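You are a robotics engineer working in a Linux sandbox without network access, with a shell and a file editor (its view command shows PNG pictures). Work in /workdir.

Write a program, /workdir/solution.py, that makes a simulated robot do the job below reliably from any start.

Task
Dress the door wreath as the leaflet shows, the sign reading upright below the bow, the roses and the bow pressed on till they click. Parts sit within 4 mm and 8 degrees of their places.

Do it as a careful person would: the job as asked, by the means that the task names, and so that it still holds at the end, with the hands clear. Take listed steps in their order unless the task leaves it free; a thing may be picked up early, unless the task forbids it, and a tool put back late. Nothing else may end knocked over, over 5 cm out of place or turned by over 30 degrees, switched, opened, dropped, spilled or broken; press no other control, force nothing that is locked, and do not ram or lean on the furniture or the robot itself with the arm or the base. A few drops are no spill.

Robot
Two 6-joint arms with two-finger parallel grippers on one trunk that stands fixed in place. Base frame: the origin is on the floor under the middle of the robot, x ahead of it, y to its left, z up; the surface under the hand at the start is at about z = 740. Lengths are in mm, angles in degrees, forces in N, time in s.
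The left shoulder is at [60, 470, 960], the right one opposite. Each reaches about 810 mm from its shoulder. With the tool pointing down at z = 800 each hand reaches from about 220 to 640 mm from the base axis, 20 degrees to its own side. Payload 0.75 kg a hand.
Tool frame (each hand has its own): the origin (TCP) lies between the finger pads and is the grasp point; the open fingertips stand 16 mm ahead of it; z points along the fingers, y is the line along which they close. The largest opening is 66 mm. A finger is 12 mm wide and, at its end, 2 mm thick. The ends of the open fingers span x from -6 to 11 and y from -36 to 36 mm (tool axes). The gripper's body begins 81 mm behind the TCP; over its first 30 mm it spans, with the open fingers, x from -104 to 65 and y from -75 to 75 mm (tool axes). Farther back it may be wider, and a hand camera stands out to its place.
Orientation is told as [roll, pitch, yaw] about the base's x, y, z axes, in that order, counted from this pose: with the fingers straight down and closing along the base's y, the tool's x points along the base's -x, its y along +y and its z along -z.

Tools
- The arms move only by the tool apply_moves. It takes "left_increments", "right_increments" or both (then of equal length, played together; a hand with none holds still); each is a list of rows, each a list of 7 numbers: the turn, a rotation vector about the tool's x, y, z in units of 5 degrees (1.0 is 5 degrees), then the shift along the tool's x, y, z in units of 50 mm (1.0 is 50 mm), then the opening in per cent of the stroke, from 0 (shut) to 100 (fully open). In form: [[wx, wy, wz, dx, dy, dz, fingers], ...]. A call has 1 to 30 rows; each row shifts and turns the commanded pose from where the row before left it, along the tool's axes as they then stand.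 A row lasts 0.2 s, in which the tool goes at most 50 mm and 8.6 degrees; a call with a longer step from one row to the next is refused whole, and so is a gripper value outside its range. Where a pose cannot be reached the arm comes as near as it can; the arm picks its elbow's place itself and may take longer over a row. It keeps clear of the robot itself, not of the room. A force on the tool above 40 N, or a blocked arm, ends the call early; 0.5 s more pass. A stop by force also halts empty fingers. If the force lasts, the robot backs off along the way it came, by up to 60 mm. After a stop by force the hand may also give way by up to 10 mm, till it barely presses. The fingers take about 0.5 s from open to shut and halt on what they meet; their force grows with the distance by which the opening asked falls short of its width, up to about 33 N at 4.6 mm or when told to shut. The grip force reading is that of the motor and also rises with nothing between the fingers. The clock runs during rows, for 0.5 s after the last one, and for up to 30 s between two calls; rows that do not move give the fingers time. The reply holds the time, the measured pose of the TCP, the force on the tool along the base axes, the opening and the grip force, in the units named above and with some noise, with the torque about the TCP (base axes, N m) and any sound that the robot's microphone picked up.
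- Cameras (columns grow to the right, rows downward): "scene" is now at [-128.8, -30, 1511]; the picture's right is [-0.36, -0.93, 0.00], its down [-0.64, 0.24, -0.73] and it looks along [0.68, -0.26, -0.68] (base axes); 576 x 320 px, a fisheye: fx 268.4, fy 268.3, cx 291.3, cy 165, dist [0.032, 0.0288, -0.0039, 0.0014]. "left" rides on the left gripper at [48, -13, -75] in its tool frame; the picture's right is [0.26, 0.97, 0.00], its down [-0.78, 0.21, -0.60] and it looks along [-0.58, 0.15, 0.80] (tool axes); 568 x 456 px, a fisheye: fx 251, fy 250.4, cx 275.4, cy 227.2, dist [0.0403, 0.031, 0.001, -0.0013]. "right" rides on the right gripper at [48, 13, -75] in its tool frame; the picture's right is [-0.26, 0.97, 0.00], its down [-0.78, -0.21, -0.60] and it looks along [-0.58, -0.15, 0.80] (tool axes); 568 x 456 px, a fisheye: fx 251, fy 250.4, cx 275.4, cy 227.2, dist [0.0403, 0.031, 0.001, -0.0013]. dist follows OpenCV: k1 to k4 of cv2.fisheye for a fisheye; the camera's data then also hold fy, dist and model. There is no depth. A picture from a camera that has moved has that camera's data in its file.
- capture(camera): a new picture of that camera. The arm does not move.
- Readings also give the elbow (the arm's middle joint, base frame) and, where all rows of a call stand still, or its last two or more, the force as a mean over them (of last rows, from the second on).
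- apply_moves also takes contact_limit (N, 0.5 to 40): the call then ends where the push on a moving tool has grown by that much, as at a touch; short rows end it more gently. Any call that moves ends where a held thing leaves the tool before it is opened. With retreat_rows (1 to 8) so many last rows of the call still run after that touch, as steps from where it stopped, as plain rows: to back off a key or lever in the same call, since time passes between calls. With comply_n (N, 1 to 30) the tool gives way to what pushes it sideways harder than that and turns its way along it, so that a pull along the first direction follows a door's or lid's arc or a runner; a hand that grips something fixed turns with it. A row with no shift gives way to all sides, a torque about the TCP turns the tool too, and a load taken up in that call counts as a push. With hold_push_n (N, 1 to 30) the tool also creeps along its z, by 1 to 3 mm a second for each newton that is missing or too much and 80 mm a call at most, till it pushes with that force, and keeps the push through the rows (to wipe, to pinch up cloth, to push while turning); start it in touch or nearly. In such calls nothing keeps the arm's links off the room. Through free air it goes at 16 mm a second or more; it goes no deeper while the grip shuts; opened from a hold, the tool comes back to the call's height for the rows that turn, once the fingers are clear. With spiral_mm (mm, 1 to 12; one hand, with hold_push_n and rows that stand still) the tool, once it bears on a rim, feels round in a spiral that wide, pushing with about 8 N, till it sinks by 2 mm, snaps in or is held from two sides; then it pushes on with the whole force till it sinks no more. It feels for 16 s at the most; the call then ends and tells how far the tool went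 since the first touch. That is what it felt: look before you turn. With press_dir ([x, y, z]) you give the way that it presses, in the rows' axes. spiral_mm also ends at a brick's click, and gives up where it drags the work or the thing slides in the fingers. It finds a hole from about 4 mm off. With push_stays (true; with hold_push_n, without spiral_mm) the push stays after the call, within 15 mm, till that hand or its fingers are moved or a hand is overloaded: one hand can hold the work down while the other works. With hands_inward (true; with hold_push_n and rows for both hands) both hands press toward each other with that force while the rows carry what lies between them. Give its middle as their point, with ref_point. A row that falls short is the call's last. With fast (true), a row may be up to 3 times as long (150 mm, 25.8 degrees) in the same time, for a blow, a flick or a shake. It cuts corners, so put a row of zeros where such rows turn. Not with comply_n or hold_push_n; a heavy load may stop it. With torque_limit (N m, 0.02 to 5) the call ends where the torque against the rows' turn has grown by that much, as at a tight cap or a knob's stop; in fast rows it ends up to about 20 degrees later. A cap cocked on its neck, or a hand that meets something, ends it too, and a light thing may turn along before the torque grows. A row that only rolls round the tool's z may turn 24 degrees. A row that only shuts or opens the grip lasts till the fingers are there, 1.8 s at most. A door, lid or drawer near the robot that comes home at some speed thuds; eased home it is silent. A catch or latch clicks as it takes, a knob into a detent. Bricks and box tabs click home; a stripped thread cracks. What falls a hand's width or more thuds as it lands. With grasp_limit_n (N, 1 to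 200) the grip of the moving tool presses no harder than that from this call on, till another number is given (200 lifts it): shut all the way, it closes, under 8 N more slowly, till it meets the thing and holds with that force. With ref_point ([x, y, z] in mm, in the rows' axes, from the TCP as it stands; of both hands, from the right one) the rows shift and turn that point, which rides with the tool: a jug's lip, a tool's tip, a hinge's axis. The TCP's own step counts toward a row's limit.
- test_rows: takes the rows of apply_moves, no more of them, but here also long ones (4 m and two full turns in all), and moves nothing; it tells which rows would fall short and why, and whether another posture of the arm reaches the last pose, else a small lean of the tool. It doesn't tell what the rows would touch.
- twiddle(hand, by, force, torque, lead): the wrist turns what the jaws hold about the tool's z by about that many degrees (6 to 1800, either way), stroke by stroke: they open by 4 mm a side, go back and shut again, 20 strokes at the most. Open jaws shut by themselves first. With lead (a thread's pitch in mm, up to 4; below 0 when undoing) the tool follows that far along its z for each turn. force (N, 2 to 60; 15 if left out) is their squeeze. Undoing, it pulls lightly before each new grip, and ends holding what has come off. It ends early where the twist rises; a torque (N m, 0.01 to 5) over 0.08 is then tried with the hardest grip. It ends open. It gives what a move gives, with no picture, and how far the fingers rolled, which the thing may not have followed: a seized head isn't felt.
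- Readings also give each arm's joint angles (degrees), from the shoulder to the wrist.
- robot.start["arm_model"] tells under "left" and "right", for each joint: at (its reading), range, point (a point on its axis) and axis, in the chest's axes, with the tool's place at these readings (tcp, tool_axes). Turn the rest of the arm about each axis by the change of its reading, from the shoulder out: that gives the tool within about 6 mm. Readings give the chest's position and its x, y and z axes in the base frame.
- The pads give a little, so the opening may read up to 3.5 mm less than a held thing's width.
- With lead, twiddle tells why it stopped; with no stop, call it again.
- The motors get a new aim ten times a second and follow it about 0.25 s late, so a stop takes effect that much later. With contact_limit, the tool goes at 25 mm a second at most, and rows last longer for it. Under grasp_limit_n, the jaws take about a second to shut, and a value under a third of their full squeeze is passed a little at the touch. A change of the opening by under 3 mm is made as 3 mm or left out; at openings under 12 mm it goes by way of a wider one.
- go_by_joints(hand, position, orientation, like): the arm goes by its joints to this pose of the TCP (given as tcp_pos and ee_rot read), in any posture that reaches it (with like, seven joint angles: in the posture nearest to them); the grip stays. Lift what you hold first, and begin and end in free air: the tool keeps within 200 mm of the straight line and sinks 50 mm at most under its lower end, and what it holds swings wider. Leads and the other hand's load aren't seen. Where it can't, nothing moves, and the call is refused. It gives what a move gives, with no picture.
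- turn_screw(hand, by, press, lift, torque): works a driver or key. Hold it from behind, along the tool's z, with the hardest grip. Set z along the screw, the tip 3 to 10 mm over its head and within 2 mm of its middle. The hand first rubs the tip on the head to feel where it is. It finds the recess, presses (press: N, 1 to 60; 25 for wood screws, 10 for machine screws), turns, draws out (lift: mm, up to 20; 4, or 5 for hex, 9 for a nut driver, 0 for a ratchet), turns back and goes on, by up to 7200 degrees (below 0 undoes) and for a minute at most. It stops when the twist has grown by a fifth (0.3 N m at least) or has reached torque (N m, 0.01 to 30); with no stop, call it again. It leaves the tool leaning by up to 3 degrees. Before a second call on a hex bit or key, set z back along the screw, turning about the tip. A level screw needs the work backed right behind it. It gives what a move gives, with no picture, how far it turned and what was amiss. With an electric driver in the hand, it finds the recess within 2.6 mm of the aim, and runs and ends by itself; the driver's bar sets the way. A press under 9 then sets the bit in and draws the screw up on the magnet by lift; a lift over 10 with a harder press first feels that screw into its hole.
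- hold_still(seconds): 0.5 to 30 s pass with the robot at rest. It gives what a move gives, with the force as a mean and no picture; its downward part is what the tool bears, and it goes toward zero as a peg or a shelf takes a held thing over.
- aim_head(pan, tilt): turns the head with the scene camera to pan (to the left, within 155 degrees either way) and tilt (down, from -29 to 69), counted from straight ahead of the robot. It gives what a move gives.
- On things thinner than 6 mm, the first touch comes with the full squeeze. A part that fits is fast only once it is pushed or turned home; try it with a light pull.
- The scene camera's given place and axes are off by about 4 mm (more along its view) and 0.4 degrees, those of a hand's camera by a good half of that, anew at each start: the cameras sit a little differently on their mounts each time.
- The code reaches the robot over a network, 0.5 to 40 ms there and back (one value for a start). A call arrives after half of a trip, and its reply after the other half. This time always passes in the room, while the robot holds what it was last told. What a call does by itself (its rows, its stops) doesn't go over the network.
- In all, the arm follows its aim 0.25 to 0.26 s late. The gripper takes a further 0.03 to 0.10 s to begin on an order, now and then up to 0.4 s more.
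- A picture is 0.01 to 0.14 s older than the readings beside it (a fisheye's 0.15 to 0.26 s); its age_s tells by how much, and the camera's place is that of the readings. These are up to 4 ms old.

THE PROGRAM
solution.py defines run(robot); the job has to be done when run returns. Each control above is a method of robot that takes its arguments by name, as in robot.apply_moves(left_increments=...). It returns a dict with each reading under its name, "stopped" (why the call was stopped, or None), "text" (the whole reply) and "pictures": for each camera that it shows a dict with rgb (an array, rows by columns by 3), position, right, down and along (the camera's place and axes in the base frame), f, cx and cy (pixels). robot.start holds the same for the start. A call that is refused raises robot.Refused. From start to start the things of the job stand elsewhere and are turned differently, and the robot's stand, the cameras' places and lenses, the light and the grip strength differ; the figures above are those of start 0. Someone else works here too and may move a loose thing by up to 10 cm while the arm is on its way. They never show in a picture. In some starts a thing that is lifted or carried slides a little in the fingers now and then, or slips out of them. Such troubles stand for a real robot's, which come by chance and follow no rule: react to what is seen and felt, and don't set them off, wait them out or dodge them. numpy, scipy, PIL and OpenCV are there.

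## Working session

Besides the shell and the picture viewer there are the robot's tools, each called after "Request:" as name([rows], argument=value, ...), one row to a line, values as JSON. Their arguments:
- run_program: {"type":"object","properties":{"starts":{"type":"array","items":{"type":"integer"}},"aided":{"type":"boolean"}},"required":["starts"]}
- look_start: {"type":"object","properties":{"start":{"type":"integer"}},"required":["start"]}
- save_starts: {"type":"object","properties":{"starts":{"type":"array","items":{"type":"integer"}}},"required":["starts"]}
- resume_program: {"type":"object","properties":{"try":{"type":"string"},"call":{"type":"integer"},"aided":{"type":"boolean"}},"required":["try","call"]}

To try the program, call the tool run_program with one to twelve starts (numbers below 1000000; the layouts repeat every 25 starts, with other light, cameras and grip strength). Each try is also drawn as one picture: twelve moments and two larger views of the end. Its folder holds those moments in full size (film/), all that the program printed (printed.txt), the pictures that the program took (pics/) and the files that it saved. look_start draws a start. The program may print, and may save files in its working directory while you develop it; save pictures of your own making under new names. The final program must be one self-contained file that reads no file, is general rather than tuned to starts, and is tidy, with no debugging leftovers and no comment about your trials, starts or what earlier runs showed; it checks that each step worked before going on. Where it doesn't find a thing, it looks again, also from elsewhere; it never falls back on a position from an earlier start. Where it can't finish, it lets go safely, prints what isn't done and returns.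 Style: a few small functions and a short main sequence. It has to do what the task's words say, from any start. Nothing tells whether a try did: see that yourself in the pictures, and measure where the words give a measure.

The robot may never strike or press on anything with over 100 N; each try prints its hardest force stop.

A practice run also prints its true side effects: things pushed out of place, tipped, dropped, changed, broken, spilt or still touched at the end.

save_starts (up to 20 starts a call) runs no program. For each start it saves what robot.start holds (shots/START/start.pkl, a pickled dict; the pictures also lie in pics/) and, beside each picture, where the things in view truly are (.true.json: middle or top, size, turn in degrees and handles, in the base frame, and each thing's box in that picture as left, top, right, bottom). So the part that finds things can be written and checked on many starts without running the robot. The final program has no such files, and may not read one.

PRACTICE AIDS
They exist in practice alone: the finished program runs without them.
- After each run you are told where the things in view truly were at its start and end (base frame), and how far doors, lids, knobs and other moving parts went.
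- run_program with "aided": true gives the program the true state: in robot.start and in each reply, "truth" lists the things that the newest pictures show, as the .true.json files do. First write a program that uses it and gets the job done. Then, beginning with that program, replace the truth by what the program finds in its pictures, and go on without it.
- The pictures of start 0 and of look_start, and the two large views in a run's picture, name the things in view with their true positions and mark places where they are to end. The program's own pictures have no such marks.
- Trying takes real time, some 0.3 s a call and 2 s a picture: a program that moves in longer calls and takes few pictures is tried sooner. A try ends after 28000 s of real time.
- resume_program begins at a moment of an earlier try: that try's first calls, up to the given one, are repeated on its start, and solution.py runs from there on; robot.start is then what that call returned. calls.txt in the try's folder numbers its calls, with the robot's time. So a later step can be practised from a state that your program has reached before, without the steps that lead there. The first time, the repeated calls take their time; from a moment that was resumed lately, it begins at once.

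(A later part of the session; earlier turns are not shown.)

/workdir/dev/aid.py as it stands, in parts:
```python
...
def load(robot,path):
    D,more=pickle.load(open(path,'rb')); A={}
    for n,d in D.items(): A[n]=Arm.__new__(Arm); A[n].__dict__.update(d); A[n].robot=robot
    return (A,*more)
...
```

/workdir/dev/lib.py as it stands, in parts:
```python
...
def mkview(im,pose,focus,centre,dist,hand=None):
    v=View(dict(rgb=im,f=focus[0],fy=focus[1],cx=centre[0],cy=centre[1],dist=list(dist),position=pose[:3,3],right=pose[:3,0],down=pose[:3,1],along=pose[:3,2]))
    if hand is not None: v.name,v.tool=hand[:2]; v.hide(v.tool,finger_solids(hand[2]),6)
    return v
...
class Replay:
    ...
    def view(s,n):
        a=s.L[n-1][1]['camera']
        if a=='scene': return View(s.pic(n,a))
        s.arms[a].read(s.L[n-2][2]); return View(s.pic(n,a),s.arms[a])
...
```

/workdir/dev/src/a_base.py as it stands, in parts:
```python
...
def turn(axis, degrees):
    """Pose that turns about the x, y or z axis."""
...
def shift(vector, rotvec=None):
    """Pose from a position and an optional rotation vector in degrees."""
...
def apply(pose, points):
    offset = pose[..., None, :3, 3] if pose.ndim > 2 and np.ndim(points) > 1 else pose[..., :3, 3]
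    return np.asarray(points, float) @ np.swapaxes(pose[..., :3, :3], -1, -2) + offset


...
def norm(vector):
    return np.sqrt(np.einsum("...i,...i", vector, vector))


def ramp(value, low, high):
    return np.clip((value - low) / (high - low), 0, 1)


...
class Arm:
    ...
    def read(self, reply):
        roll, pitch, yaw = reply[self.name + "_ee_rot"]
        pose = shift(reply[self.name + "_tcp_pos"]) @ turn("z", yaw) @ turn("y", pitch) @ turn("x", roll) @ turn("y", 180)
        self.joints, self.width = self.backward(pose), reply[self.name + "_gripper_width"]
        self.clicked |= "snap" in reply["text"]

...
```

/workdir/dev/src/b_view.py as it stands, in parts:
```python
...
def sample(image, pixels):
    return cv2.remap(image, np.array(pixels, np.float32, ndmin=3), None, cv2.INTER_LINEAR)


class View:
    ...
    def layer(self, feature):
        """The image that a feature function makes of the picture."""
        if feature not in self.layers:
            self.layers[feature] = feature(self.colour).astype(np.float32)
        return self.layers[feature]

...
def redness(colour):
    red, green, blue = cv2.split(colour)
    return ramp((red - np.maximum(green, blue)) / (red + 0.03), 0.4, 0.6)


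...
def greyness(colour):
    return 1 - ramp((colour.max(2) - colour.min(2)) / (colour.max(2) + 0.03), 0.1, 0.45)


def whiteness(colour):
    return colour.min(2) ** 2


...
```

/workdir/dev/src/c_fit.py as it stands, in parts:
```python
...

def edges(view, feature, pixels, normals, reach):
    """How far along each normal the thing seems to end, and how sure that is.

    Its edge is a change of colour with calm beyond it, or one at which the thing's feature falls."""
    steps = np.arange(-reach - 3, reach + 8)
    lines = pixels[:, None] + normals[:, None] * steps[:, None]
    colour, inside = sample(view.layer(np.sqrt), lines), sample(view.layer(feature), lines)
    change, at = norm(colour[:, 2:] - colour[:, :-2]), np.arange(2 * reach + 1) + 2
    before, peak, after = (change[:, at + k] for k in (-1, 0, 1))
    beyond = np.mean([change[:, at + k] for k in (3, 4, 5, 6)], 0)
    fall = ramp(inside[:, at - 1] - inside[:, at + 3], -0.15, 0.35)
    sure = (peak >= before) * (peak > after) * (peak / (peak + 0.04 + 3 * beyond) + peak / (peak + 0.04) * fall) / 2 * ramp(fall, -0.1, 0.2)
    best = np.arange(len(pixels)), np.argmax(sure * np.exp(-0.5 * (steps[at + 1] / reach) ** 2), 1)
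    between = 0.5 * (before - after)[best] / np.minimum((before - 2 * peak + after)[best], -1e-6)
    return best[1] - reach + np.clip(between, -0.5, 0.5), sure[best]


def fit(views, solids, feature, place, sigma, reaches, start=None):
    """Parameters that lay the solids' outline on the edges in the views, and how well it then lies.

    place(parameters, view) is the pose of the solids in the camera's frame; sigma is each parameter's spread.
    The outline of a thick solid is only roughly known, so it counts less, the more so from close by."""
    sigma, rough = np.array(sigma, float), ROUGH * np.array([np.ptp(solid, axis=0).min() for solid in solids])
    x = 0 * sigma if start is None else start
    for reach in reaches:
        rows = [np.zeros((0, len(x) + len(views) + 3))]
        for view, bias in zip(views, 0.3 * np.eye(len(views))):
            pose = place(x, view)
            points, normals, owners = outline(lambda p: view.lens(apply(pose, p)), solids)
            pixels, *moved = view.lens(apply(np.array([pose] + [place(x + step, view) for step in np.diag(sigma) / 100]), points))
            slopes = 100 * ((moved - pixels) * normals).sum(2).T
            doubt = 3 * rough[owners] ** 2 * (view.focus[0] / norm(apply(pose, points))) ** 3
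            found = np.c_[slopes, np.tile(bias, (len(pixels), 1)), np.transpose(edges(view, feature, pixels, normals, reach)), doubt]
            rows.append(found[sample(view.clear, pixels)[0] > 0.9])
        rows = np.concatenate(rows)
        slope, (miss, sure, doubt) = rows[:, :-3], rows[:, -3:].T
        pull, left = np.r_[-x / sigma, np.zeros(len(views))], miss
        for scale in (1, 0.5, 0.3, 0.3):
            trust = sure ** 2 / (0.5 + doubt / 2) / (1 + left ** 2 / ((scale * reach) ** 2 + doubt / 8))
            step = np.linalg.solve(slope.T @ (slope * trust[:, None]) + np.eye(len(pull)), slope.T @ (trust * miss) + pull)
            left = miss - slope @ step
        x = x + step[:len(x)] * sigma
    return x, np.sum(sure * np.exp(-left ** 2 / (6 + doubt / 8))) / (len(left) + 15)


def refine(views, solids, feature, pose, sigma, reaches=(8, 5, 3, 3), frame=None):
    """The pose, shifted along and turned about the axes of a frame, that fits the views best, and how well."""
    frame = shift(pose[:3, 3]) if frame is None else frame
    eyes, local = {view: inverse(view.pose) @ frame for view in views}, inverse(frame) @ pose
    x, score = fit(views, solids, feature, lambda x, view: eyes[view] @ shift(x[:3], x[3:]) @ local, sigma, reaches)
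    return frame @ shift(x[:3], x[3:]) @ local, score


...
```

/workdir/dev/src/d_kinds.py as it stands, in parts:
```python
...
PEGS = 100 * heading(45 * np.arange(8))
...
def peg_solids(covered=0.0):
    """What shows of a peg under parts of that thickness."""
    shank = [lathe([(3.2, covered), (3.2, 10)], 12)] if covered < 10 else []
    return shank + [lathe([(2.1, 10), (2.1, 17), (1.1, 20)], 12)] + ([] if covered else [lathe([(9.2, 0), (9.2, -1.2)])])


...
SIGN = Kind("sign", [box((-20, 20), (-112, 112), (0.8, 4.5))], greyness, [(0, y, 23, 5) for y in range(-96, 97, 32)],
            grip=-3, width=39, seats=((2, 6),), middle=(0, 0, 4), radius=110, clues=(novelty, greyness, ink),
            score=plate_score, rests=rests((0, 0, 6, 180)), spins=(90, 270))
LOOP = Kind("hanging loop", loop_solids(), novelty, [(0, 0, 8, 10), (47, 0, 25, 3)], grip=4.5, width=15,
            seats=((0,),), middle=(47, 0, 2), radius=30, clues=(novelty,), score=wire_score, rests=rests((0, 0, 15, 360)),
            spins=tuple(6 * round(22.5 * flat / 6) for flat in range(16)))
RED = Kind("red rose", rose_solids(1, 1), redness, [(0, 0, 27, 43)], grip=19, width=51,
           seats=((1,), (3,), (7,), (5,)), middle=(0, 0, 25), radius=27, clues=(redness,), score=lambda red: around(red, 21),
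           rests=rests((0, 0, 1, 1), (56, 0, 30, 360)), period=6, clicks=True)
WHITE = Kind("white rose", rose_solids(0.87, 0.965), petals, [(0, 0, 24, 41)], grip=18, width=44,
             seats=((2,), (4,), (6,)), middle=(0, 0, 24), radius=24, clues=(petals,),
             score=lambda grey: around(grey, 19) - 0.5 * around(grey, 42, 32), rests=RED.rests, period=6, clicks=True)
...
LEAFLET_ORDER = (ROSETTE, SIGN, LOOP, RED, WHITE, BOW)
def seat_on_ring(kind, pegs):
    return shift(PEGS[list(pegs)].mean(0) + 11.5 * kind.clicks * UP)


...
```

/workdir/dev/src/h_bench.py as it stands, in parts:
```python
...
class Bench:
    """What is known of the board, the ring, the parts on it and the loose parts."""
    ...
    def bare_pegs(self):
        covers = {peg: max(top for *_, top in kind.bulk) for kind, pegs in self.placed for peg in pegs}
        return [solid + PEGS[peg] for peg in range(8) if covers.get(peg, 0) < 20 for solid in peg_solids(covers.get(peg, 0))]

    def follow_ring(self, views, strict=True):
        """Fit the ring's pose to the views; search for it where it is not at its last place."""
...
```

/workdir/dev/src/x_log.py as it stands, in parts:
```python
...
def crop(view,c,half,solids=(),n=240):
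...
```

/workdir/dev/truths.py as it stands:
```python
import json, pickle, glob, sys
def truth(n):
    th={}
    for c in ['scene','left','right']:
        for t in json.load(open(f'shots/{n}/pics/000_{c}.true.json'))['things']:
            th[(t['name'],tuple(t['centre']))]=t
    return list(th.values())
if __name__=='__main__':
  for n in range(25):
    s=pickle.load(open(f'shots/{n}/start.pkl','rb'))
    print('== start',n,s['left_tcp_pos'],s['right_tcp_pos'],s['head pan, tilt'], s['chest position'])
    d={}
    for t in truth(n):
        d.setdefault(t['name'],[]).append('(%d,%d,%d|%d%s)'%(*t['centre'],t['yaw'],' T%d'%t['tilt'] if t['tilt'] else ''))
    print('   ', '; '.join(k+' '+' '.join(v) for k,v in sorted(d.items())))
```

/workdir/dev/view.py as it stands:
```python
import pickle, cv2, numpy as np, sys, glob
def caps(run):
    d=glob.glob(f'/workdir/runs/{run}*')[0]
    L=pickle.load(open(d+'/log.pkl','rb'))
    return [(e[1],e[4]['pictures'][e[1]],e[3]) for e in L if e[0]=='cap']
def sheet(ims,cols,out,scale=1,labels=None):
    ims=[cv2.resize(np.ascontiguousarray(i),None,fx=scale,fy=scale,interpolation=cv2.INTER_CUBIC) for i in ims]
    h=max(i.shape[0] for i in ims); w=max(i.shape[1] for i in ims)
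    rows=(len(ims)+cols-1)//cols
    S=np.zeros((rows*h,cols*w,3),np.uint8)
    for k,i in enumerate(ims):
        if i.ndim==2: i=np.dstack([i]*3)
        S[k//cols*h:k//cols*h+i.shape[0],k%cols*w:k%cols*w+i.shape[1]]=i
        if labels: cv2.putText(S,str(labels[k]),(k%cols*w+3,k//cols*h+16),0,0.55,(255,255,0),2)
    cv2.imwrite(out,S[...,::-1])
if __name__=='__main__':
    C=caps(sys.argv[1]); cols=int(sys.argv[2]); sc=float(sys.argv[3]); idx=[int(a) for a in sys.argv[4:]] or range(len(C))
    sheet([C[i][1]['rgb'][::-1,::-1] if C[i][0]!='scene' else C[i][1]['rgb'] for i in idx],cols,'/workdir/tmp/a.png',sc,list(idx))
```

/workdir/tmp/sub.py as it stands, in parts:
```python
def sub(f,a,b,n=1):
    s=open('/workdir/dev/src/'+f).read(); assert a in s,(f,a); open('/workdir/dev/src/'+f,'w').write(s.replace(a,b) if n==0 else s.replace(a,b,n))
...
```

```bash
cd /workdir; cat > tmp/aimeval.py <<'E'
exec(open('/workdir/dev/lib.py').read())
D=pickle.load(open('tmp/aimdata.pkl','rb')); ORDER=[(k,p) for k in LEAFLET_ORDER for p in k.seats]
def mk(p):
    v=mkview(*p[:5]); v.colour=(p[0]/255).astype(np.float32); v.clear=p[5].astype(np.float32); return v
def flat(c): return np.zeros(c.shape[:2])
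def pale(c): return np.maximum(greyness(c),redness(c))
def pale2(c): return (greyness(c)+whiteness(c))/2
def greybright(c): return greyness(c)*ramp(c.min(2),0.08,0.25)
def trim2(c): return np.maximum(greybright(c),redness(c))
res={}
for d in D:
    V=[mk(p) for p in d['V']]; kind,pegs=ORDER[d['idx']]; b=Bench.__new__(Bench); b.placed=ORDER[:d['idx']]; b.ring=d['ring']
    b.follow_ring(V[:1],False); r1=b.ring; b.ring=d['ring']; b.follow_ring(V,False); r2=b.ring
    def err(r): return ((r@seat_on_ring(kind,pegs))[:3,3]-d['want'])[:2]
    def pegfit(r,feat,sig=2,reaches=(8,5,3,3),VV=V):
        return refine(VV,b.bare_pegs(),feat,r,[sig,sig,1,.3,.3,1],reaches,shift((r@seat_on_ring(kind,pegs))[:3,3]))[0]
    marks=b.bare_pegs()+[apply(seat_on_ring(k,p),s) for k,p in b.placed if k in(SIGN,RED,WHITE) for s in k.solids]
    def markfit(r,feat): return refine(V,marks,feat,r,[3,3,1,.3,.3,1.5],(8,5,3,3))[0]
    E=dict(prior=d['ring'],r1=r1,r2=r2,old=pegfit(r1,whiteness),grey=pegfit(r2,greyness),gb=pegfit(r2,greybright),gbt=pegfit(r2,greybright,1.2,(4,3,3)),flat=pegfit(r2,flat,1.2,(4,3,3)),m2=markfit(r1,trim2))
    for k,r in E.items(): res.setdefault(k,[]).append(err(r))
    if d['idx']>=6: print(d['tag'].ljust(11),kind.name[:3],pegs,round(d['tilt']),' '.join(f'{k} {norm(err(r)):.1f}' for k,r in E.items()))
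idx=np.array([d['idx'] for d in D])
for k,v in res.items():
    e=norm(np.array(v)); print(k,[(np.sqrt((e[m]**2).mean()).round(2),e[m].max().round(1)) for m in(idx<6,(idx>=6)&(idx<10),idx>=10)])
E
time python3 tmp/aimeval.py | sed 's/np.float64//g'
```

```text
24_0:739    red (1,) 30 prior 2.8 r1 4.3 r2 4.2 old 3.6 grey 3.6 gb 3.6 gbt 3.8 flat 5.2 m2 4.3
24_0:833    red (3,) 19 prior 2.4 r1 2.1 r2 1.6 old 1.7 grey 3.4 gb 3.4 gbt 1.8 flat 1.7 m2 2.0
24_0:915    red (7,) 15 prior 1.3 r1 3.5 r2 3.7 old 2.4 grey 2.5 gb 2.5 gbt 2.9 flat 4.1 m2 3.0
24_0:1017   red (5,) 5 prior 0.4 r1 1.5 r2 1.7 old 1.5 grey 1.8 gb 1.8 gbt 1.8 flat 1.6 m2 1.7
24_0:1100   whi (2,) 25 prior 1.3 r1 1.4 r2 1.2 old 4.1 grey 4.1 gb 4.1 gbt 1.5 flat 1.0 m2 1.6
24_0:1256   whi (2,) 25 prior 2.4 r1 2.9 r2 2.9 old 5.6 grey 6.1 gb 6.1 gbt 3.6 flat 1.4 m2 3.2
24_0:1410   whi (2,) 30 prior 0.7 r1 0.7 r2 0.8 old 6.5 grey 6.0 gb 6.0 gbt 1.2 flat 2.2 m2 0.8
24_0:1558   whi (2,) 36 prior 1.3 r1 1.9 r2 1.6 old 3.2 grey 2.9 gb 2.9 gbt 1.7 flat 1.8 m2 1.6
24_0:1642   whi (4,) 4 prior 1.0 r1 1.2 r2 1.8 old 1.6 grey 1.6 gb 1.6 gbt 1.6 flat 1.2 m2 1.8
24_0:1726   whi (6,) 10 prior 0.4 r1 1.1 r2 1.2 old 0.9 grey 0.9 gb 0.9 gbt 0.8 flat 2.4 m2 1.2
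24_0:1813   bow (0,) 25 prior 0.9 r1 1.2 r2 1.1 old 5.5 grey 5.7 gb 5.7 gbt 0.6 flat 1.4 m2 1.2
24_1:794    red (1,) 46 prior 2.9 r1 6.9 r2 1.9 old 6.9 grey 4.6 gb 4.7 gbt 1.8 flat 1.5 m2 5.2
24_1:885    red (3,) 25 prior 0.6 r1 2.6 r2 1.4 old 1.3 grey 4.3 gb 4.3 gbt 1.0 flat 1.0 m2 2.6
24_1:1002   red (7,) 25 prior 1.5 r1 2.2 r2 1.8 old 4.2 grey 3.8 gb 3.8 gbt 3.1 flat 1.0 m2 2.6
24_1:1205   whi (2,) 40 prior 2.8 r1 1.6 r2 4.3 old 7.0 grey 8.1 gb 8.1 gbt 5.1 flat 1.9 m2 4.1
24_1:1375   whi (2,) 35 prior 3.0 r1 1.2 r2 2.0 old 6.1 grey 6.3 gb 6.3 gbt 3.2 flat 0.6 m2 2.0
24_1:1532   whi (2,) 35 prior 1.0 r1 0.6 r2 1.0 old 5.7 grey 5.8 gb 5.8 gbt 1.2 flat 1.4 m2 0.9
24_1:1704   whi (2,) 35 prior 1.8 r1 1.8 r2 1.3 old 5.8 grey 6.1 gb 6.1 gbt 2.1 flat 2.1 m2 1.3
24_1:1866   whi (2,) 35 prior 1.5 r1 1.6 r2 0.8 old 5.2 grey 5.4 gb 5.4 gbt 1.5 flat 2.6 m2 0.8
24_1:2027   whi (2,) 35 prior 0.2 r1 1.2 r2 1.8 old 6.4 grey 6.7 gb 6.7 gbt 2.6 flat 0.6 m2 1.8
24_1:2189   whi (2,) 35 prior 0.4 r1 1.9 r2 2.1 old 4.7 grey 4.8 gb 4.8 gbt 2.3 flat 0.9 m2 2.1
24_1:2353   whi (2,) 30 prior 0.5 r1 0.7 r2 0.7 old 6.0 grey 5.6 gb 5.6 gbt 1.5 flat 1.8 m2 0.7
24_1:2516   whi (2,) 30 prior 1.9 r1 1.2 r2 1.4 old 6.1 grey 5.8 gb 5.8 gbt 2.4 flat 0.9 m2 1.3
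24_5:864    red (1,) 45 prior 1.8 r1 1.6 r2 1.1 old 1.1 grey 1.0 gb 1.0 gbt 1.0 flat 0.9 m2 1.0
24_5:975    red (3,) 30 prior 1.0 r1 0.3 r2 1.0 old 0.6 grey 0.7 gb 0.8 gbt 0.8 flat 0.8 m2 1.1
24_5:1064   red (7,) 20 prior 0.6 r1 1.1 r2 1.5 old 1.4 grey 1.4 gb 1.4 gbt 1.4 flat 1.4 m2 1.6
24_5:1148   red (5,) 19 prior 1.3 r1 1.2 r2 1.4 old 1.9 grey 2.0 gb 2.0 gbt 2.0 flat 1.9 m2 1.4
24_5:1232   whi (2,) 40 prior 0.6 r1 0.6 r2 0.3 old 0.5 grey 1.1 gb 0.3 gbt 0.3 flat 1.1 m2 0.3
24_5:1330   whi (4,) 15 prior 0.7 r1 0.6 r2 0.4 old 0.2 grey 0.3 gb 0.3 gbt 0.3 flat 0.3 m2 0.4
24_5:1409   whi (6,) 0 prior 1.0 r1 0.7 r2 0.7 old 0.4 grey 0.4 gb 0.4 gbt 0.6 flat 0.9 m2 0.7
24_5:1666   bow (0,) 41 prior 0.9 r1 2.0 r2 1.3 old 1.7 grey 1.3 gb 1.3 gbt 1.2 flat 1.1 m2 1.4
24_5:1801   bow (0,) 41 prior 2.2 r1 2.7 r2 3.5 old 2.0 grey 2.0 gb 2.0 gbt 2.3 flat 2.5 m2 1.6
24_2:748    red (1,) 30 prior 1.7 r1 1.1 r2 0.6 old 0.9 grey 1.0 gb 1.0 gbt 1.0 flat 1.0 m2 0.5
24_2:835    red (3,) 15 prior 1.8 r1 1.5 r2 1.5 old 0.9 grey 0.9 gb 0.9 gbt 0.9 flat 1.1 m2 1.4
24_2:914    red (7,) 15 prior 1.4 r1 1.1 r2 0.9 old 1.7 grey 1.5 gb 1.5 gbt 1.3 flat 1.1 m2 0.9
24_2:997    red (5,) 25 prior 1.4 r1 0.7 r2 1.2 old 1.9 grey 1.7 gb 1.7 gbt 1.7 flat 1.8 m2 1.2
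24_2:1076   whi (2,) 26 prior 2.3 r1 1.6 r2 1.6 old 2.1 grey 0.5 gb 1.9 gbt 1.4 flat 1.0 m2 1.6
24_2:1181   whi (4,) 5 prior 2.0 r1 1.8 r2 1.8 old 1.5 grey 1.6 gb 1.6 gbt 1.6 flat 1.9 m2 1.9
24_2:1260   whi (6,) 6 prior 2.0 r1 2.5 r2 2.6 old 2.5 grey 2.6 gb 2.6 gbt 2.6 flat 2.6 m2 2.6
prior [((1.96), (6.3)), ((1.68), (2.9)), ((1.58), (3.0))]
r1 [((1.35), (2.8)), ((2.66), (6.9)), ((1.59), (2.9))]
r2 [((1.31), (2.7)), ((1.95), (4.2)), ((1.86), (4.3))]
old [((1.26), (2.7)), ((2.66), (6.9)), ((4.43), (7.0))]
grey [((1.27), (2.7)), ((2.62), (4.6)), ((4.51), (8.1))]
gb [((1.27), (2.7)), ((2.63), (4.7)), ((4.53), (8.1))]
gbt [((1.28), (2.7)), ((1.95), (3.8)), ((2.1), (5.1))]
flat [((1.27), (2.7)), ((2.12), (5.2)), ((1.62), (2.6))]
m2 [((1.28), (2.7)), ((2.41), (5.2)), ((1.76), (4.1))]
real	0m51.763s
user	0m51.783s
sys	0m0.156s
```

```bash
cd /workdir; cat > tmp/aimv.py <<'E'
exec(open('/workdir/tmp/aimeval.py').read().split('res={}')[0])
ims=[]
for d in D:
  if d['tag'] in('24_1:1532','24_0:739','24_0:1813','24_1:794','24_0:1410','24_1:1002'):
    V=[mk(p) for p in d['V']]; kind,pegs=ORDER[d['idx']]; b=Bench.__new__(Bench); b.placed=ORDER[:d['idx']]; b.ring=d['ring']
    b.follow_ring(V,False); r=b.ring; seat=(r@seat_on_ring(kind,pegs))[:3,3]
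    r2=refine(V,b.bare_pegs(),whiteness,r,[2,2,1,.3,.3,1],(8,5,3,3),shift(seat))[0]; w=shift((d['want']-seat)*[1,1,0])@r
    for v in V: ims.append(crop(v,seat,30,[apply(w,s) for s in b.bare_pegs()],400,solids2=[apply(r2,s) for s in b.bare_pegs()]))
sheet(ims,4,'/workdir/tmp/a.png')
E
python3 tmp/aimv.py
```

```text
(no output)
```

View /workdir/tmp/a.png

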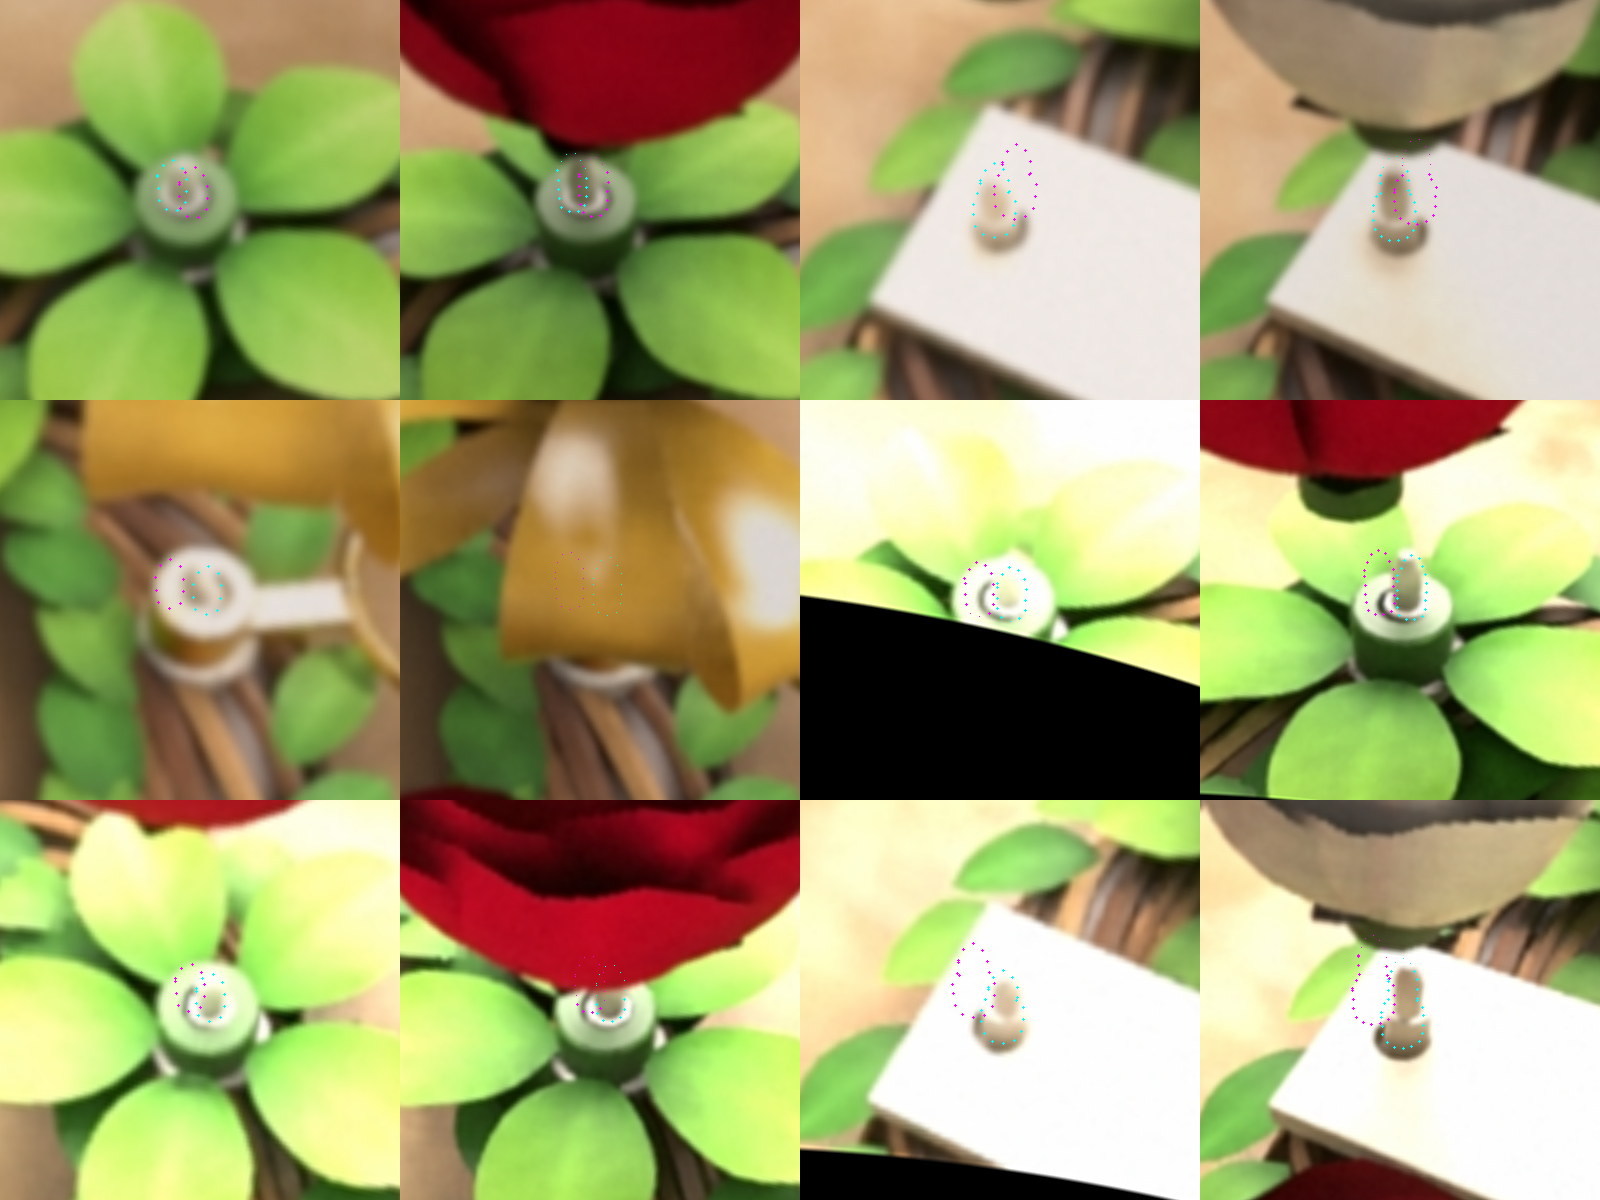

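```bash
cd /workdir; cat > tmp/aimeval2.py <<'E'
exec(open('/workdir/tmp/aimeval.py').read().split('res={}')[0])
res={}
for d in D:
    V=[mk(p) for p in d['V']]; kind,pegs=ORDER[d['idx']]; b=Bench.__new__(Bench); b.placed=ORDER[:d['idx']]; b.ring=d['ring']
    def err(r): return ((r@seat_on_ring(kind,pegs))[:3,3]-d['want'])[:2]
    cov={p:k for k,ps in b.placed for p in ps}
    bare=[s+PEGS[p] for p in range(8) if p not in cov for s in peg_solids()]
    big=[apply(seat_on_ring(k,p),s) for k,p in b.placed if k in(SIGN,RED,WHITE) for s in k.solids]
    def markfit(r,marks,feat,s=5,VV=V,re=(12,8,5,3,3)): return refine(VV,marks,feat,r,[s,s,1,.3,.3,s*.6],re)[0]
    v1=markfit(d['ring'],bare+big,trimming); v1a=markfit(d['ring'],bare+big,trimming,VV=V[:1])
    def cover(r,sig,re=(6,4,3,3)):
        under=[(k,ps) for k,ps in b.placed if pegs[0] in ps]
        fr=shift((r@seat_on_ring(kind,pegs))[:3,3])
        if not under: return refine(V,bare,whiteness,r,[sig,sig,1,.3,.3,1],re,fr)[0]
        k,ps=under[-1]; return refine(V,[apply(seat_on_ring(k,ps),s) for s in k.solids],k.feature if k is not SIGN else whiteness,r,[sig,sig,1,.3,.3,1 if k is SIGN else 4],re,fr)[0]
    E=dict(prior=d['ring'],v1=v1,v1a=v1a,v1t=markfit(d['ring'],bare+big,trimming,1,re=(6,4,3)),cov=cover(v1,2),covp=cover(d['ring'],2),cov1=cover(v1,.7))
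    E['mean']=(E['prior']+E['cov'])/2
    for k,r in E.items(): res.setdefault(k,[]).append(err(r))
    if d['idx']>=6: print(d['tag'].ljust(11),kind.name[:3],pegs,round(d['tilt']),' '.join(f'{k} {norm(err(r)):.1f}' for k,r in E.items()))
idx=np.array([d['idx'] for d in D])
for k,v in res.items():
    e=norm(np.array(v)); print(k,[(np.sqrt((e[m]**2).mean()).round(2),e[m].max().round(1)) for m in(idx<6,(idx>=6)&(idx<10),idx>=10)])
E
time python3 tmp/aimeval2.py | sed 's/np.float64//g'
```

```text
24_0:739    red (1,) 30 prior 2.8 v1 2.9 v1a 2.9 v1t 2.8 cov 2.1 covp 2.1 cov1 2.1 mean 2.4
24_0:833    red (3,) 19 prior 2.4 v1 7.3 v1a 5.4 v1t 2.8 cov 1.9 covp 1.6 cov1 2.1 mean 2.0
24_0:915    red (7,) 15 prior 1.3 v1 3.9 v1a 3.8 v1t 2.6 cov 1.1 covp 1.1 cov1 1.2 mean 1.1
24_0:1017   red (5,) 5 prior 0.4 v1 1.7 v1a 1.5 v1t 1.6 cov 0.7 covp 0.6 cov1 0.7 mean 0.5
24_0:1100   whi (2,) 25 prior 1.3 v1 1.2 v1a 1.4 v1t 1.2 cov 1.2 covp 1.1 cov1 1.2 mean 1.1
24_0:1256   whi (2,) 25 prior 2.4 v1 2.9 v1a 2.9 v1t 2.9 cov 2.8 covp 2.7 cov1 2.8 mean 2.6
24_0:1410   whi (2,) 30 prior 0.7 v1 0.8 v1a 0.8 v1t 0.8 cov 1.1 covp 0.8 cov1 1.0 mean 0.9
24_0:1558   whi (2,) 36 prior 1.3 v1 1.6 v1a 1.9 v1t 1.5 cov 1.5 covp 1.0 cov1 1.5 mean 1.3
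24_0:1642   whi (4,) 4 prior 1.0 v1 1.8 v1a 1.3 v1t 1.8 cov 1.5 covp 1.3 cov1 1.5 mean 1.0
24_0:1726   whi (6,) 10 prior 0.4 v1 1.1 v1a 1.1 v1t 1.1 cov 1.3 covp 1.2 cov1 1.3 mean 0.8
24_0:1813   bow (0,) 25 prior 0.9 v1 1.3 v1a 1.5 v1t 1.3 cov 1.0 covp 2.4 cov1 1.1 mean 0.6
24_1:794    red (1,) 46 prior 2.9 v1 1.5 v1a 2.9 v1t 2.6 cov 1.3 covp 1.3 cov1 1.3 mean 1.9
24_1:885    red (3,) 25 prior 0.6 v1 1.3 v1a 1.3 v1t 1.1 cov 0.4 covp 0.4 cov1 0.3 mean 0.3
24_1:1002   red (7,) 25 prior 1.5 v1 0.4 v1a 2.4 v1t 0.6 cov 0.6 covp 0.6 cov1 0.5 mean 1.0
24_1:1205   whi (2,) 40 prior 2.8 v1 4.2 v1a 1.6 v1t 4.0 cov 5.4 covp 4.7 cov1 5.1 mean 4.1
24_1:1375   whi (2,) 35 prior 3.0 v1 1.8 v1a 1.1 v1t 1.8 cov 2.3 covp 2.1 cov1 2.2 mean 2.6
24_1:1532   whi (2,) 35 prior 1.0 v1 1.0 v1a 0.5 v1t 0.9 cov 1.4 covp 1.4 cov1 1.4 mean 1.2
24_1:1704   whi (2,) 35 prior 1.8 v1 1.3 v1a 2.0 v1t 1.3 cov 1.5 covp 1.4 cov1 1.4 mean 1.5
24_1:1866   whi (2,) 35 prior 1.5 v1 0.9 v1a 1.6 v1t 0.9 cov 0.8 covp 0.9 cov1 0.8 mean 0.8
24_1:2027   whi (2,) 35 prior 0.2 v1 1.8 v1a 1.1 v1t 1.7 cov 2.3 covp 2.1 cov1 2.2 mean 1.2
24_1:2189   whi (2,) 35 prior 0.4 v1 2.0 v1a 1.9 v1t 1.9 cov 2.7 covp 2.2 cov1 2.5 mean 1.5
24_1:2353   whi (2,) 30 prior 0.5 v1 0.6 v1a 0.7 v1t 0.6 cov 0.6 covp 0.6 cov1 0.6 mean 0.1
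24_1:2516   whi (2,) 30 prior 1.9 v1 1.4 v1a 1.2 v1t 1.3 cov 1.4 covp 1.4 cov1 1.4 mean 1.5
24_5:864    red (1,) 45 prior 1.8 v1 2.3 v1a 1.7 v1t 2.2 cov 0.7 covp 0.7 cov1 0.8 mean 1.2
24_5:975    red (3,) 30 prior 1.0 v1 0.9 v1a 0.7 v1t 1.0 cov 1.1 covp 1.1 cov1 1.1 mean 0.8
24_5:1064   red (7,) 20 prior 0.6 v1 3.1 v1a 1.5 v1t 1.9 cov 1.6 covp 1.6 cov1 1.6 mean 1.1
24_5:1148   red (5,) 19 prior 1.3 v1 1.4 v1a 1.3 v1t 1.4 cov 1.7 covp 1.7 cov1 1.6 mean 1.5
24_5:1232   whi (2,) 40 prior 0.6 v1 0.3 v1a 0.6 v1t 0.3 cov 0.5 covp 0.6 cov1 0.4 mean 0.5
24_5:1330   whi (4,) 15 prior 0.7 v1 0.4 v1a 0.6 v1t 0.4 cov 0.4 covp 0.2 cov1 0.4 mean 0.5
24_5:1409   whi (6,) 0 prior 1.0 v1 0.7 v1a 0.7 v1t 0.7 cov 0.8 covp 0.9 cov1 0.8 mean 0.9
24_5:1666   bow (0,) 41 prior 0.9 v1 2.4 v1a 2.7 v1t 1.1 cov 3.4 covp 2.1 cov1 2.4 mean 1.8
24_5:1801   bow (0,) 41 prior 2.2 v1 4.7 v1a 4.9 v1t 4.2 cov 5.2 covp 2.4 cov1 5.0 mean 3.7
24_2:748    red (1,) 30 prior 1.7 v1 1.8 v1a 2.9 v1t 1.6 cov 1.3 covp 1.3 cov1 1.4 mean 1.5
24_2:835    red (3,) 15 prior 1.8 v1 1.7 v1a 1.8 v1t 1.8 cov 0.7 covp 0.8 cov1 0.7 mean 1.3
24_2:914    red (7,) 15 prior 1.4 v1 1.9 v1a 0.7 v1t 0.9 cov 1.2 covp 1.2 cov1 1.2 mean 1.2
24_2:997    red (5,) 25 prior 1.4 v1 0.8 v1a 0.8 v1t 0.9 cov 0.7 covp 0.8 cov1 0.7 mean 1.0
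24_2:1076   whi (2,) 26 prior 2.3 v1 1.6 v1a 1.6 v1t 1.7 cov 1.7 covp 1.9 cov1 1.7 mean 2.0
24_2:1181   whi (4,) 5 prior 2.0 v1 1.8 v1a 1.8 v1t 1.8 cov 1.6 covp 1.5 cov1 1.6 mean 1.8
24_2:1260   whi (6,) 6 prior 2.0 v1 2.6 v1a 2.5 v1t 2.6 cov 2.7 covp 2.7 cov1 2.7 mean 2.3
prior [((1.96), (6.3)), ((1.68), (2.9)), ((1.58), (3.0))]
v1 [((1.32), (2.8)), ((2.72), (7.3)), ((1.98), (4.7))]
v1a [((1.37), (2.8)), ((2.44), (5.4)), ((1.86), (4.9))]
v1t [((1.33), (2.8)), ((1.86), (2.8)), ((1.84), (4.2))]
cov [((1.27), (2.8)), ((1.24), (2.1)), ((2.27), (5.4))]
covp [((1.32), (2.8)), ((1.22), (2.1)), ((1.9), (4.7))]
cov1 [((1.28), (2.8)), ((1.28), (2.1)), ((2.14), (5.1))]
mean [((1.54), (3.6)), ((1.36), (2.4)), ((1.79), (4.1))]
real	0m25.311s
user	0m25.218s
sys	0m0.254s
```

```bash
cd /workdir; cp -r dev/src old/src_025; cat tmp/sub.py; python3 - <<'E'
import sys; sys.path.insert(0,'/workdir/tmp')
from sub import *
sub('c_fit.py','def edges(view, feature, pixels, normals, reach):','def edges(view, features, pixels, normals, reach):')
sub('c_fit.py','''    colour, inside = sample(view.layer(np.sqrt), lines), sample(view.layer(feature), lines)
''','''    colour = sample(view.layer(np.sqrt), lines)
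    inside = sum(sample(view.layer(feature), lines) * (features == feature)[:, None] for feature in set(features))
''')
sub('c_fit.py','''    x = 0 * sigma if start is None else start
''','''    x, features = 0 * sigma if start is None else start, np.broadcast_to(feature, len(solids))
''')
sub('c_fit.py','edges(view, feature, pixels, normals, reach)), doubt]','edges(view, features[owners], pixels, normals, reach)), doubt]')
E
cat > tmp/aimeval3.py <<'E'
exec(open('/workdir/tmp/aimeval.py').read().split('res={}')[0])
res={}; sc={}; rng=np.random.default_rng(0)
for d in D:
    V=[mk(p) for p in d['V']]; kind,pegs=ORDER[d['idx']]; b=Bench.__new__(Bench); b.placed=ORDER[:d['idx']]; b.ring=d['ring']
    def err(r): return ((r@seat_on_ring(kind,pegs))[:3,3]-d['want'])[:2]
    cov={p:k for k,ps in b.placed for p in ps}
    def marks(F={},loop=1):
        return zip(*[(s+PEGS[p],whiteness) for p in range(8) if p not in cov for s in peg_solids()]+[(apply(seat_on_ring(k,p),s),F.get(k,k.feature)) for k,p in b.placed for s in k.solids[:loop if k is LOOP else None]])
    def markfit(r,M,s=5,VV=V,re=(12,8,5,3,3)): return refine(VV,*M,r,[s,s,1,.3,.3,s*.6],re)
    P=shift(rng.normal(0,[4,4,0]))@d['ring']@turn('z',rng.normal(0,2)); W={SIGN:whiteness}
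    E=dict(all=markfit(d['ring'],marks()),allw=markfit(d['ring'],marks(W)),loop=markfit(d['ring'],marks(W,3)),one=markfit(d['ring'],marks(W),VV=V[:1]),pert=markfit(P,marks(W),VV=V[:1]),pertg=markfit(P,marks(),VV=V[:1]))
    E['pert2']=markfit(E['pert'][0],marks(W))
    for k,r in E.items(): res.setdefault(k,[]).append(err(r[0])); sc.setdefault(k,[]).append(r[1])
    if d['idx']>=6: print(d['tag'].ljust(11),kind.name[:3],pegs,round(d['tilt']),' '.join(f'{k} {norm(err(r[0])):.1f}/{r[1]:.2f}' for k,r in E.items()))
idx=np.array([d['idx'] for d in D])
for k,v in res.items():
    e=norm(np.array(v)); print(k,[(np.sqrt((e[m]**2).mean()).round(2),e[m].max().round(1),np.array(sc[k])[m].min().round(2)) for m in(idx<6,(idx>=6)&(idx<10),idx>=10)])
E
time python3 tmp/aimeval3.py | sed 's/np.float64//g'
```

```text
def sub(f,a,b,n=1):
    s=open('/workdir/dev/src/'+f).read(); assert a in s,(f,a); open('/workdir/dev/src/'+f,'w').write(s.replace(a,b) if n==0 else s.replace(a,b,n))
def between(f,a,b,new):
    s=open('/workdir/dev/src/'+f).read(); i=s.index(a); j=s.index(b,i) if b else len(s); open('/workdir/dev/src/'+f,'w').write(s[:i]+new+s[j:])
24_0:739    red (1,) 30 all 2.0/0.39 allw 2.0/0.39 loop 2.5/0.33 one 2.1/0.39 pert 2.1/0.39 pertg 2.1/0.39 pert2 1.9/0.39
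24_0:833    red (3,) 19 all 1.5/0.42 allw 1.8/0.41 loop 2.9/0.39 one 1.5/0.41 pert 1.5/0.41 pertg 1.5/0.41 pert2 2.0/0.40
24_0:915    red (7,) 15 all 1.2/0.56 allw 1.2/0.56 loop 1.2/0.56 one 1.1/0.53 pert 1.1/0.53 pertg 1.1/0.53 pert2 1.2/0.56
24_0:1017   red (5,) 5 all 0.7/0.51 allw 0.8/0.50 loop 0.8/0.49 one 0.7/0.47 pert 0.7/0.47 pertg 0.7/0.47 pert2 0.8/0.50
24_0:1100   whi (2,) 25 all 1.7/0.51 allw 1.9/0.49 loop 1.9/0.46 one 1.6/0.53 pert 1.7/0.53 pertg 1.6/0.53 pert2 1.9/0.49
24_0:1256   whi (2,) 25 all 2.6/0.51 allw 3.0/0.50 loop 2.9/0.48 one 2.8/0.53 pert 2.8/0.53 pertg 2.8/0.53 pert2 3.0/0.51
24_0:1410   whi (2,) 30 all 0.8/0.50 allw 1.3/0.48 loop 1.0/0.46 one 1.0/0.53 pert 1.0/0.53 pertg 1.0/0.53 pert2 1.5/0.48
24_0:1558   whi (2,) 36 all 2.0/0.41 allw 2.0/0.41 loop 2.1/0.40 one 2.5/0.44 pert 2.5/0.44 pertg 2.5/0.44 pert2 2.0/0.42
24_0:1642   whi (4,) 4 all 1.4/0.51 allw 1.4/0.51 loop 1.4/0.49 one 1.1/0.52 pert 1.1/0.52 pertg 1.1/0.52 pert2 1.4/0.50
24_0:1726   whi (6,) 10 all 1.0/0.60 allw 1.0/0.60 loop 1.0/0.60 one 0.9/0.60 pert 0.9/0.60 pertg 0.9/0.60 pert2 1.1/0.60
24_0:1813   bow (0,) 25 all 1.4/0.54 allw 1.4/0.53 loop 2.9/0.49 one 1.6/0.54 pert 1.6/0.54 pertg 1.6/0.54 pert2 1.4/0.54
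24_1:794    red (1,) 46 all 1.2/0.31 allw 1.2/0.30 loop 1.3/0.26 one 2.1/0.19 pert 5.4/0.14 pertg 5.4/0.14 pert2 2.0/0.29
24_1:885    red (3,) 25 all 0.4/0.39 allw 0.3/0.39 loop 0.3/0.37 one 1.0/0.36 pert 1.1/0.36 pertg 1.6/0.36 pert2 0.3/0.39
24_1:1002   red (7,) 25 all 0.6/0.52 allw 0.6/0.52 loop 0.6/0.52 one 0.3/0.46 pert 0.3/0.46 pertg 0.3/0.46 pert2 0.6/0.52
24_1:1205   whi (2,) 40 all 1.0/0.45 allw 1.0/0.44 loop 1.1/0.40 one 0.6/0.50 pert 0.6/0.50 pertg 0.6/0.50 pert2 0.9/0.43
24_1:1375   whi (2,) 35 all 0.8/0.44 allw 0.9/0.45 loop 1.1/0.42 one 0.4/0.49 pert 0.3/0.49 pertg 0.3/0.49 pert2 0.9/0.44
24_1:1532   whi (2,) 35 all 0.2/0.45 allw 0.4/0.46 loop 0.6/0.42 one 1.1/0.49 pert 1.1/0.49 pertg 1.1/0.49 pert2 0.4/0.45
24_1:1704   whi (2,) 35 all 2.8/0.50 allw 1.4/0.45 loop 0.9/0.41 one 2.8/0.49 pert 2.7/0.49 pertg 2.7/0.49 pert2 1.3/0.45
24_1:1866   whi (2,) 35 all 0.8/0.44 allw 0.8/0.44 loop 0.9/0.41 one 1.9/0.46 pert 1.8/0.46 pertg 1.9/0.47 pert2 0.7/0.44
24_1:2027   whi (2,) 35 all 1.5/0.45 allw 1.5/0.45 loop 1.2/0.41 one 0.4/0.47 pert 0.3/0.47 pertg 0.2/0.48 pert2 1.6/0.45
24_1:2189   whi (2,) 35 all 0.9/0.44 allw 0.9/0.44 loop 0.4/0.39 one 2.4/0.45 pert 2.5/0.45 pertg 2.5/0.45 pert2 0.8/0.43
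24_1:2353   whi (2,) 30 all 2.7/0.44 allw 0.6/0.46 loop 0.7/0.44 one 0.9/0.47 pert 0.7/0.47 pertg 0.7/0.47 pert2 0.7/0.46
24_1:2516   whi (2,) 30 all 2.6/0.43 allw 1.3/0.46 loop 1.3/0.42 one 1.0/0.46 pert 1.0/0.46 pertg 1.0/0.46 pert2 1.4/0.45
24_5:864    red (1,) 45 all 0.6/0.51 allw 0.6/0.51 loop 0.5/0.46 one 0.5/0.49 pert 0.5/0.49 pertg 0.5/0.49 pert2 0.6/0.51
24_5:975    red (3,) 30 all 1.5/0.56 allw 1.3/0.52 loop 1.3/0.50 one 1.2/0.53 pert 1.2/0.54 pertg 1.3/0.57 pert2 1.4/0.52
24_5:1064   red (7,) 20 all 1.2/0.63 allw 1.2/0.63 loop 1.2/0.63 one 1.2/0.61 pert 1.2/0.61 pertg 1.2/0.61 pert2 1.2/0.63
24_5:1148   red (5,) 19 all 1.6/0.56 allw 1.6/0.54 loop 1.6/0.53 one 1.5/0.53 pert 1.5/0.54 pertg 1.5/0.55 pert2 1.6/0.54
24_5:1232   whi (2,) 40 all 0.3/0.55 allw 0.4/0.53 loop 0.4/0.49 one 0.3/0.54 pert 0.3/0.54 pertg 0.3/0.54 pert2 0.4/0.53
24_5:1330   whi (4,) 15 all 0.3/0.60 allw 0.4/0.57 loop 0.3/0.54 one 0.5/0.56 pert 0.5/0.56 pertg 0.5/0.60 pert2 0.3/0.57
24_5:1409   whi (6,) 0 all 0.8/0.61 allw 0.8/0.60 loop 0.8/0.60 one 0.6/0.59 pert 0.6/0.60 pertg 0.6/0.60 pert2 0.8/0.60
24_5:1666   bow (0,) 41 all 1.6/0.54 allw 1.9/0.47 loop 5.4/0.42 one 1.3/0.49 pert 1.9/0.46 pertg 0.9/0.53 pert2 2.0/0.47
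24_5:1801   bow (0,) 41 all 1.5/0.53 allw 1.3/0.47 loop 4.3/0.41 one 2.3/0.48 pert 2.3/0.48 pertg 1.5/0.52 pert2 2.1/0.46
24_2:748    red (1,) 30 all 0.9/0.45 allw 1.0/0.44 loop 1.0/0.41 one 1.5/0.48 pert 1.5/0.48 pertg 1.5/0.49 pert2 1.0/0.44
24_2:835    red (3,) 15 all 1.5/0.57 allw 1.4/0.54 loop 1.4/0.52 one 1.4/0.53 pert 1.4/0.53 pertg 1.5/0.56 pert2 1.4/0.54
24_2:914    red (7,) 15 all 1.2/0.62 allw 1.2/0.59 loop 1.2/0.59 one 1.4/0.58 pert 1.4/0.57 pertg 1.4/0.59 pert2 1.2/0.60
24_2:997    red (5,) 25 all 0.6/0.54 allw 0.6/0.53 loop 0.6/0.53 one 0.9/0.55 pert 0.9/0.55 pertg 0.9/0.57 pert2 0.6/0.53
24_2:1076   whi (2,) 26 all 1.4/0.56 allw 1.5/0.51 loop 1.4/0.49 one 1.8/0.53 pert 1.7/0.53 pertg 1.8/0.56 pert2 1.5/0.52
24_2:1181   whi (4,) 5 all 1.7/0.56 allw 1.6/0.54 loop 1.6/0.51 one 1.6/0.54 pert 1.6/0.54 pertg 1.7/0.58 pert2 1.6/0.53
24_2:1260   whi (6,) 6 all 2.5/0.59 allw 2.4/0.57 loop 2.4/0.57 one 2.3/0.55 pert 2.3/0.55 pertg 2.3/0.59 pert2 2.4/0.57
all [((1.38), (3.0), (0.31)), ((1.19), (2.0), (0.31)), ((1.62), (2.8), (0.41))]
allw [((1.38), (3.0), (0.31)), ((1.21), (2.0), (0.3)), ((1.44), (3.0), (0.41))]
loop [((1.38), (3.0), (0.31)), ((1.4), (2.9), (0.26)), ((2.0), (5.4), (0.39))]
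one [((1.41), (2.8), (0.25)), ((1.32), (2.1), (0.19)), ((1.61), (2.8), (0.44))]
pert [((1.43), (2.8), (0.24)), ((1.85), (5.4), (0.14)), ((1.62), (2.8), (0.44))]
pertg [((1.4), (2.8), (0.24)), ((1.88), (5.4), (0.14)), ((1.56), (2.8), (0.44))]
pert2 [((1.38), (3.0), (0.3)), ((1.3), (2.0), (0.29)), ((1.49), (3.0), (0.42))]
real	1m16.827s
user	1m15.278s
sys	0m0.456s
```

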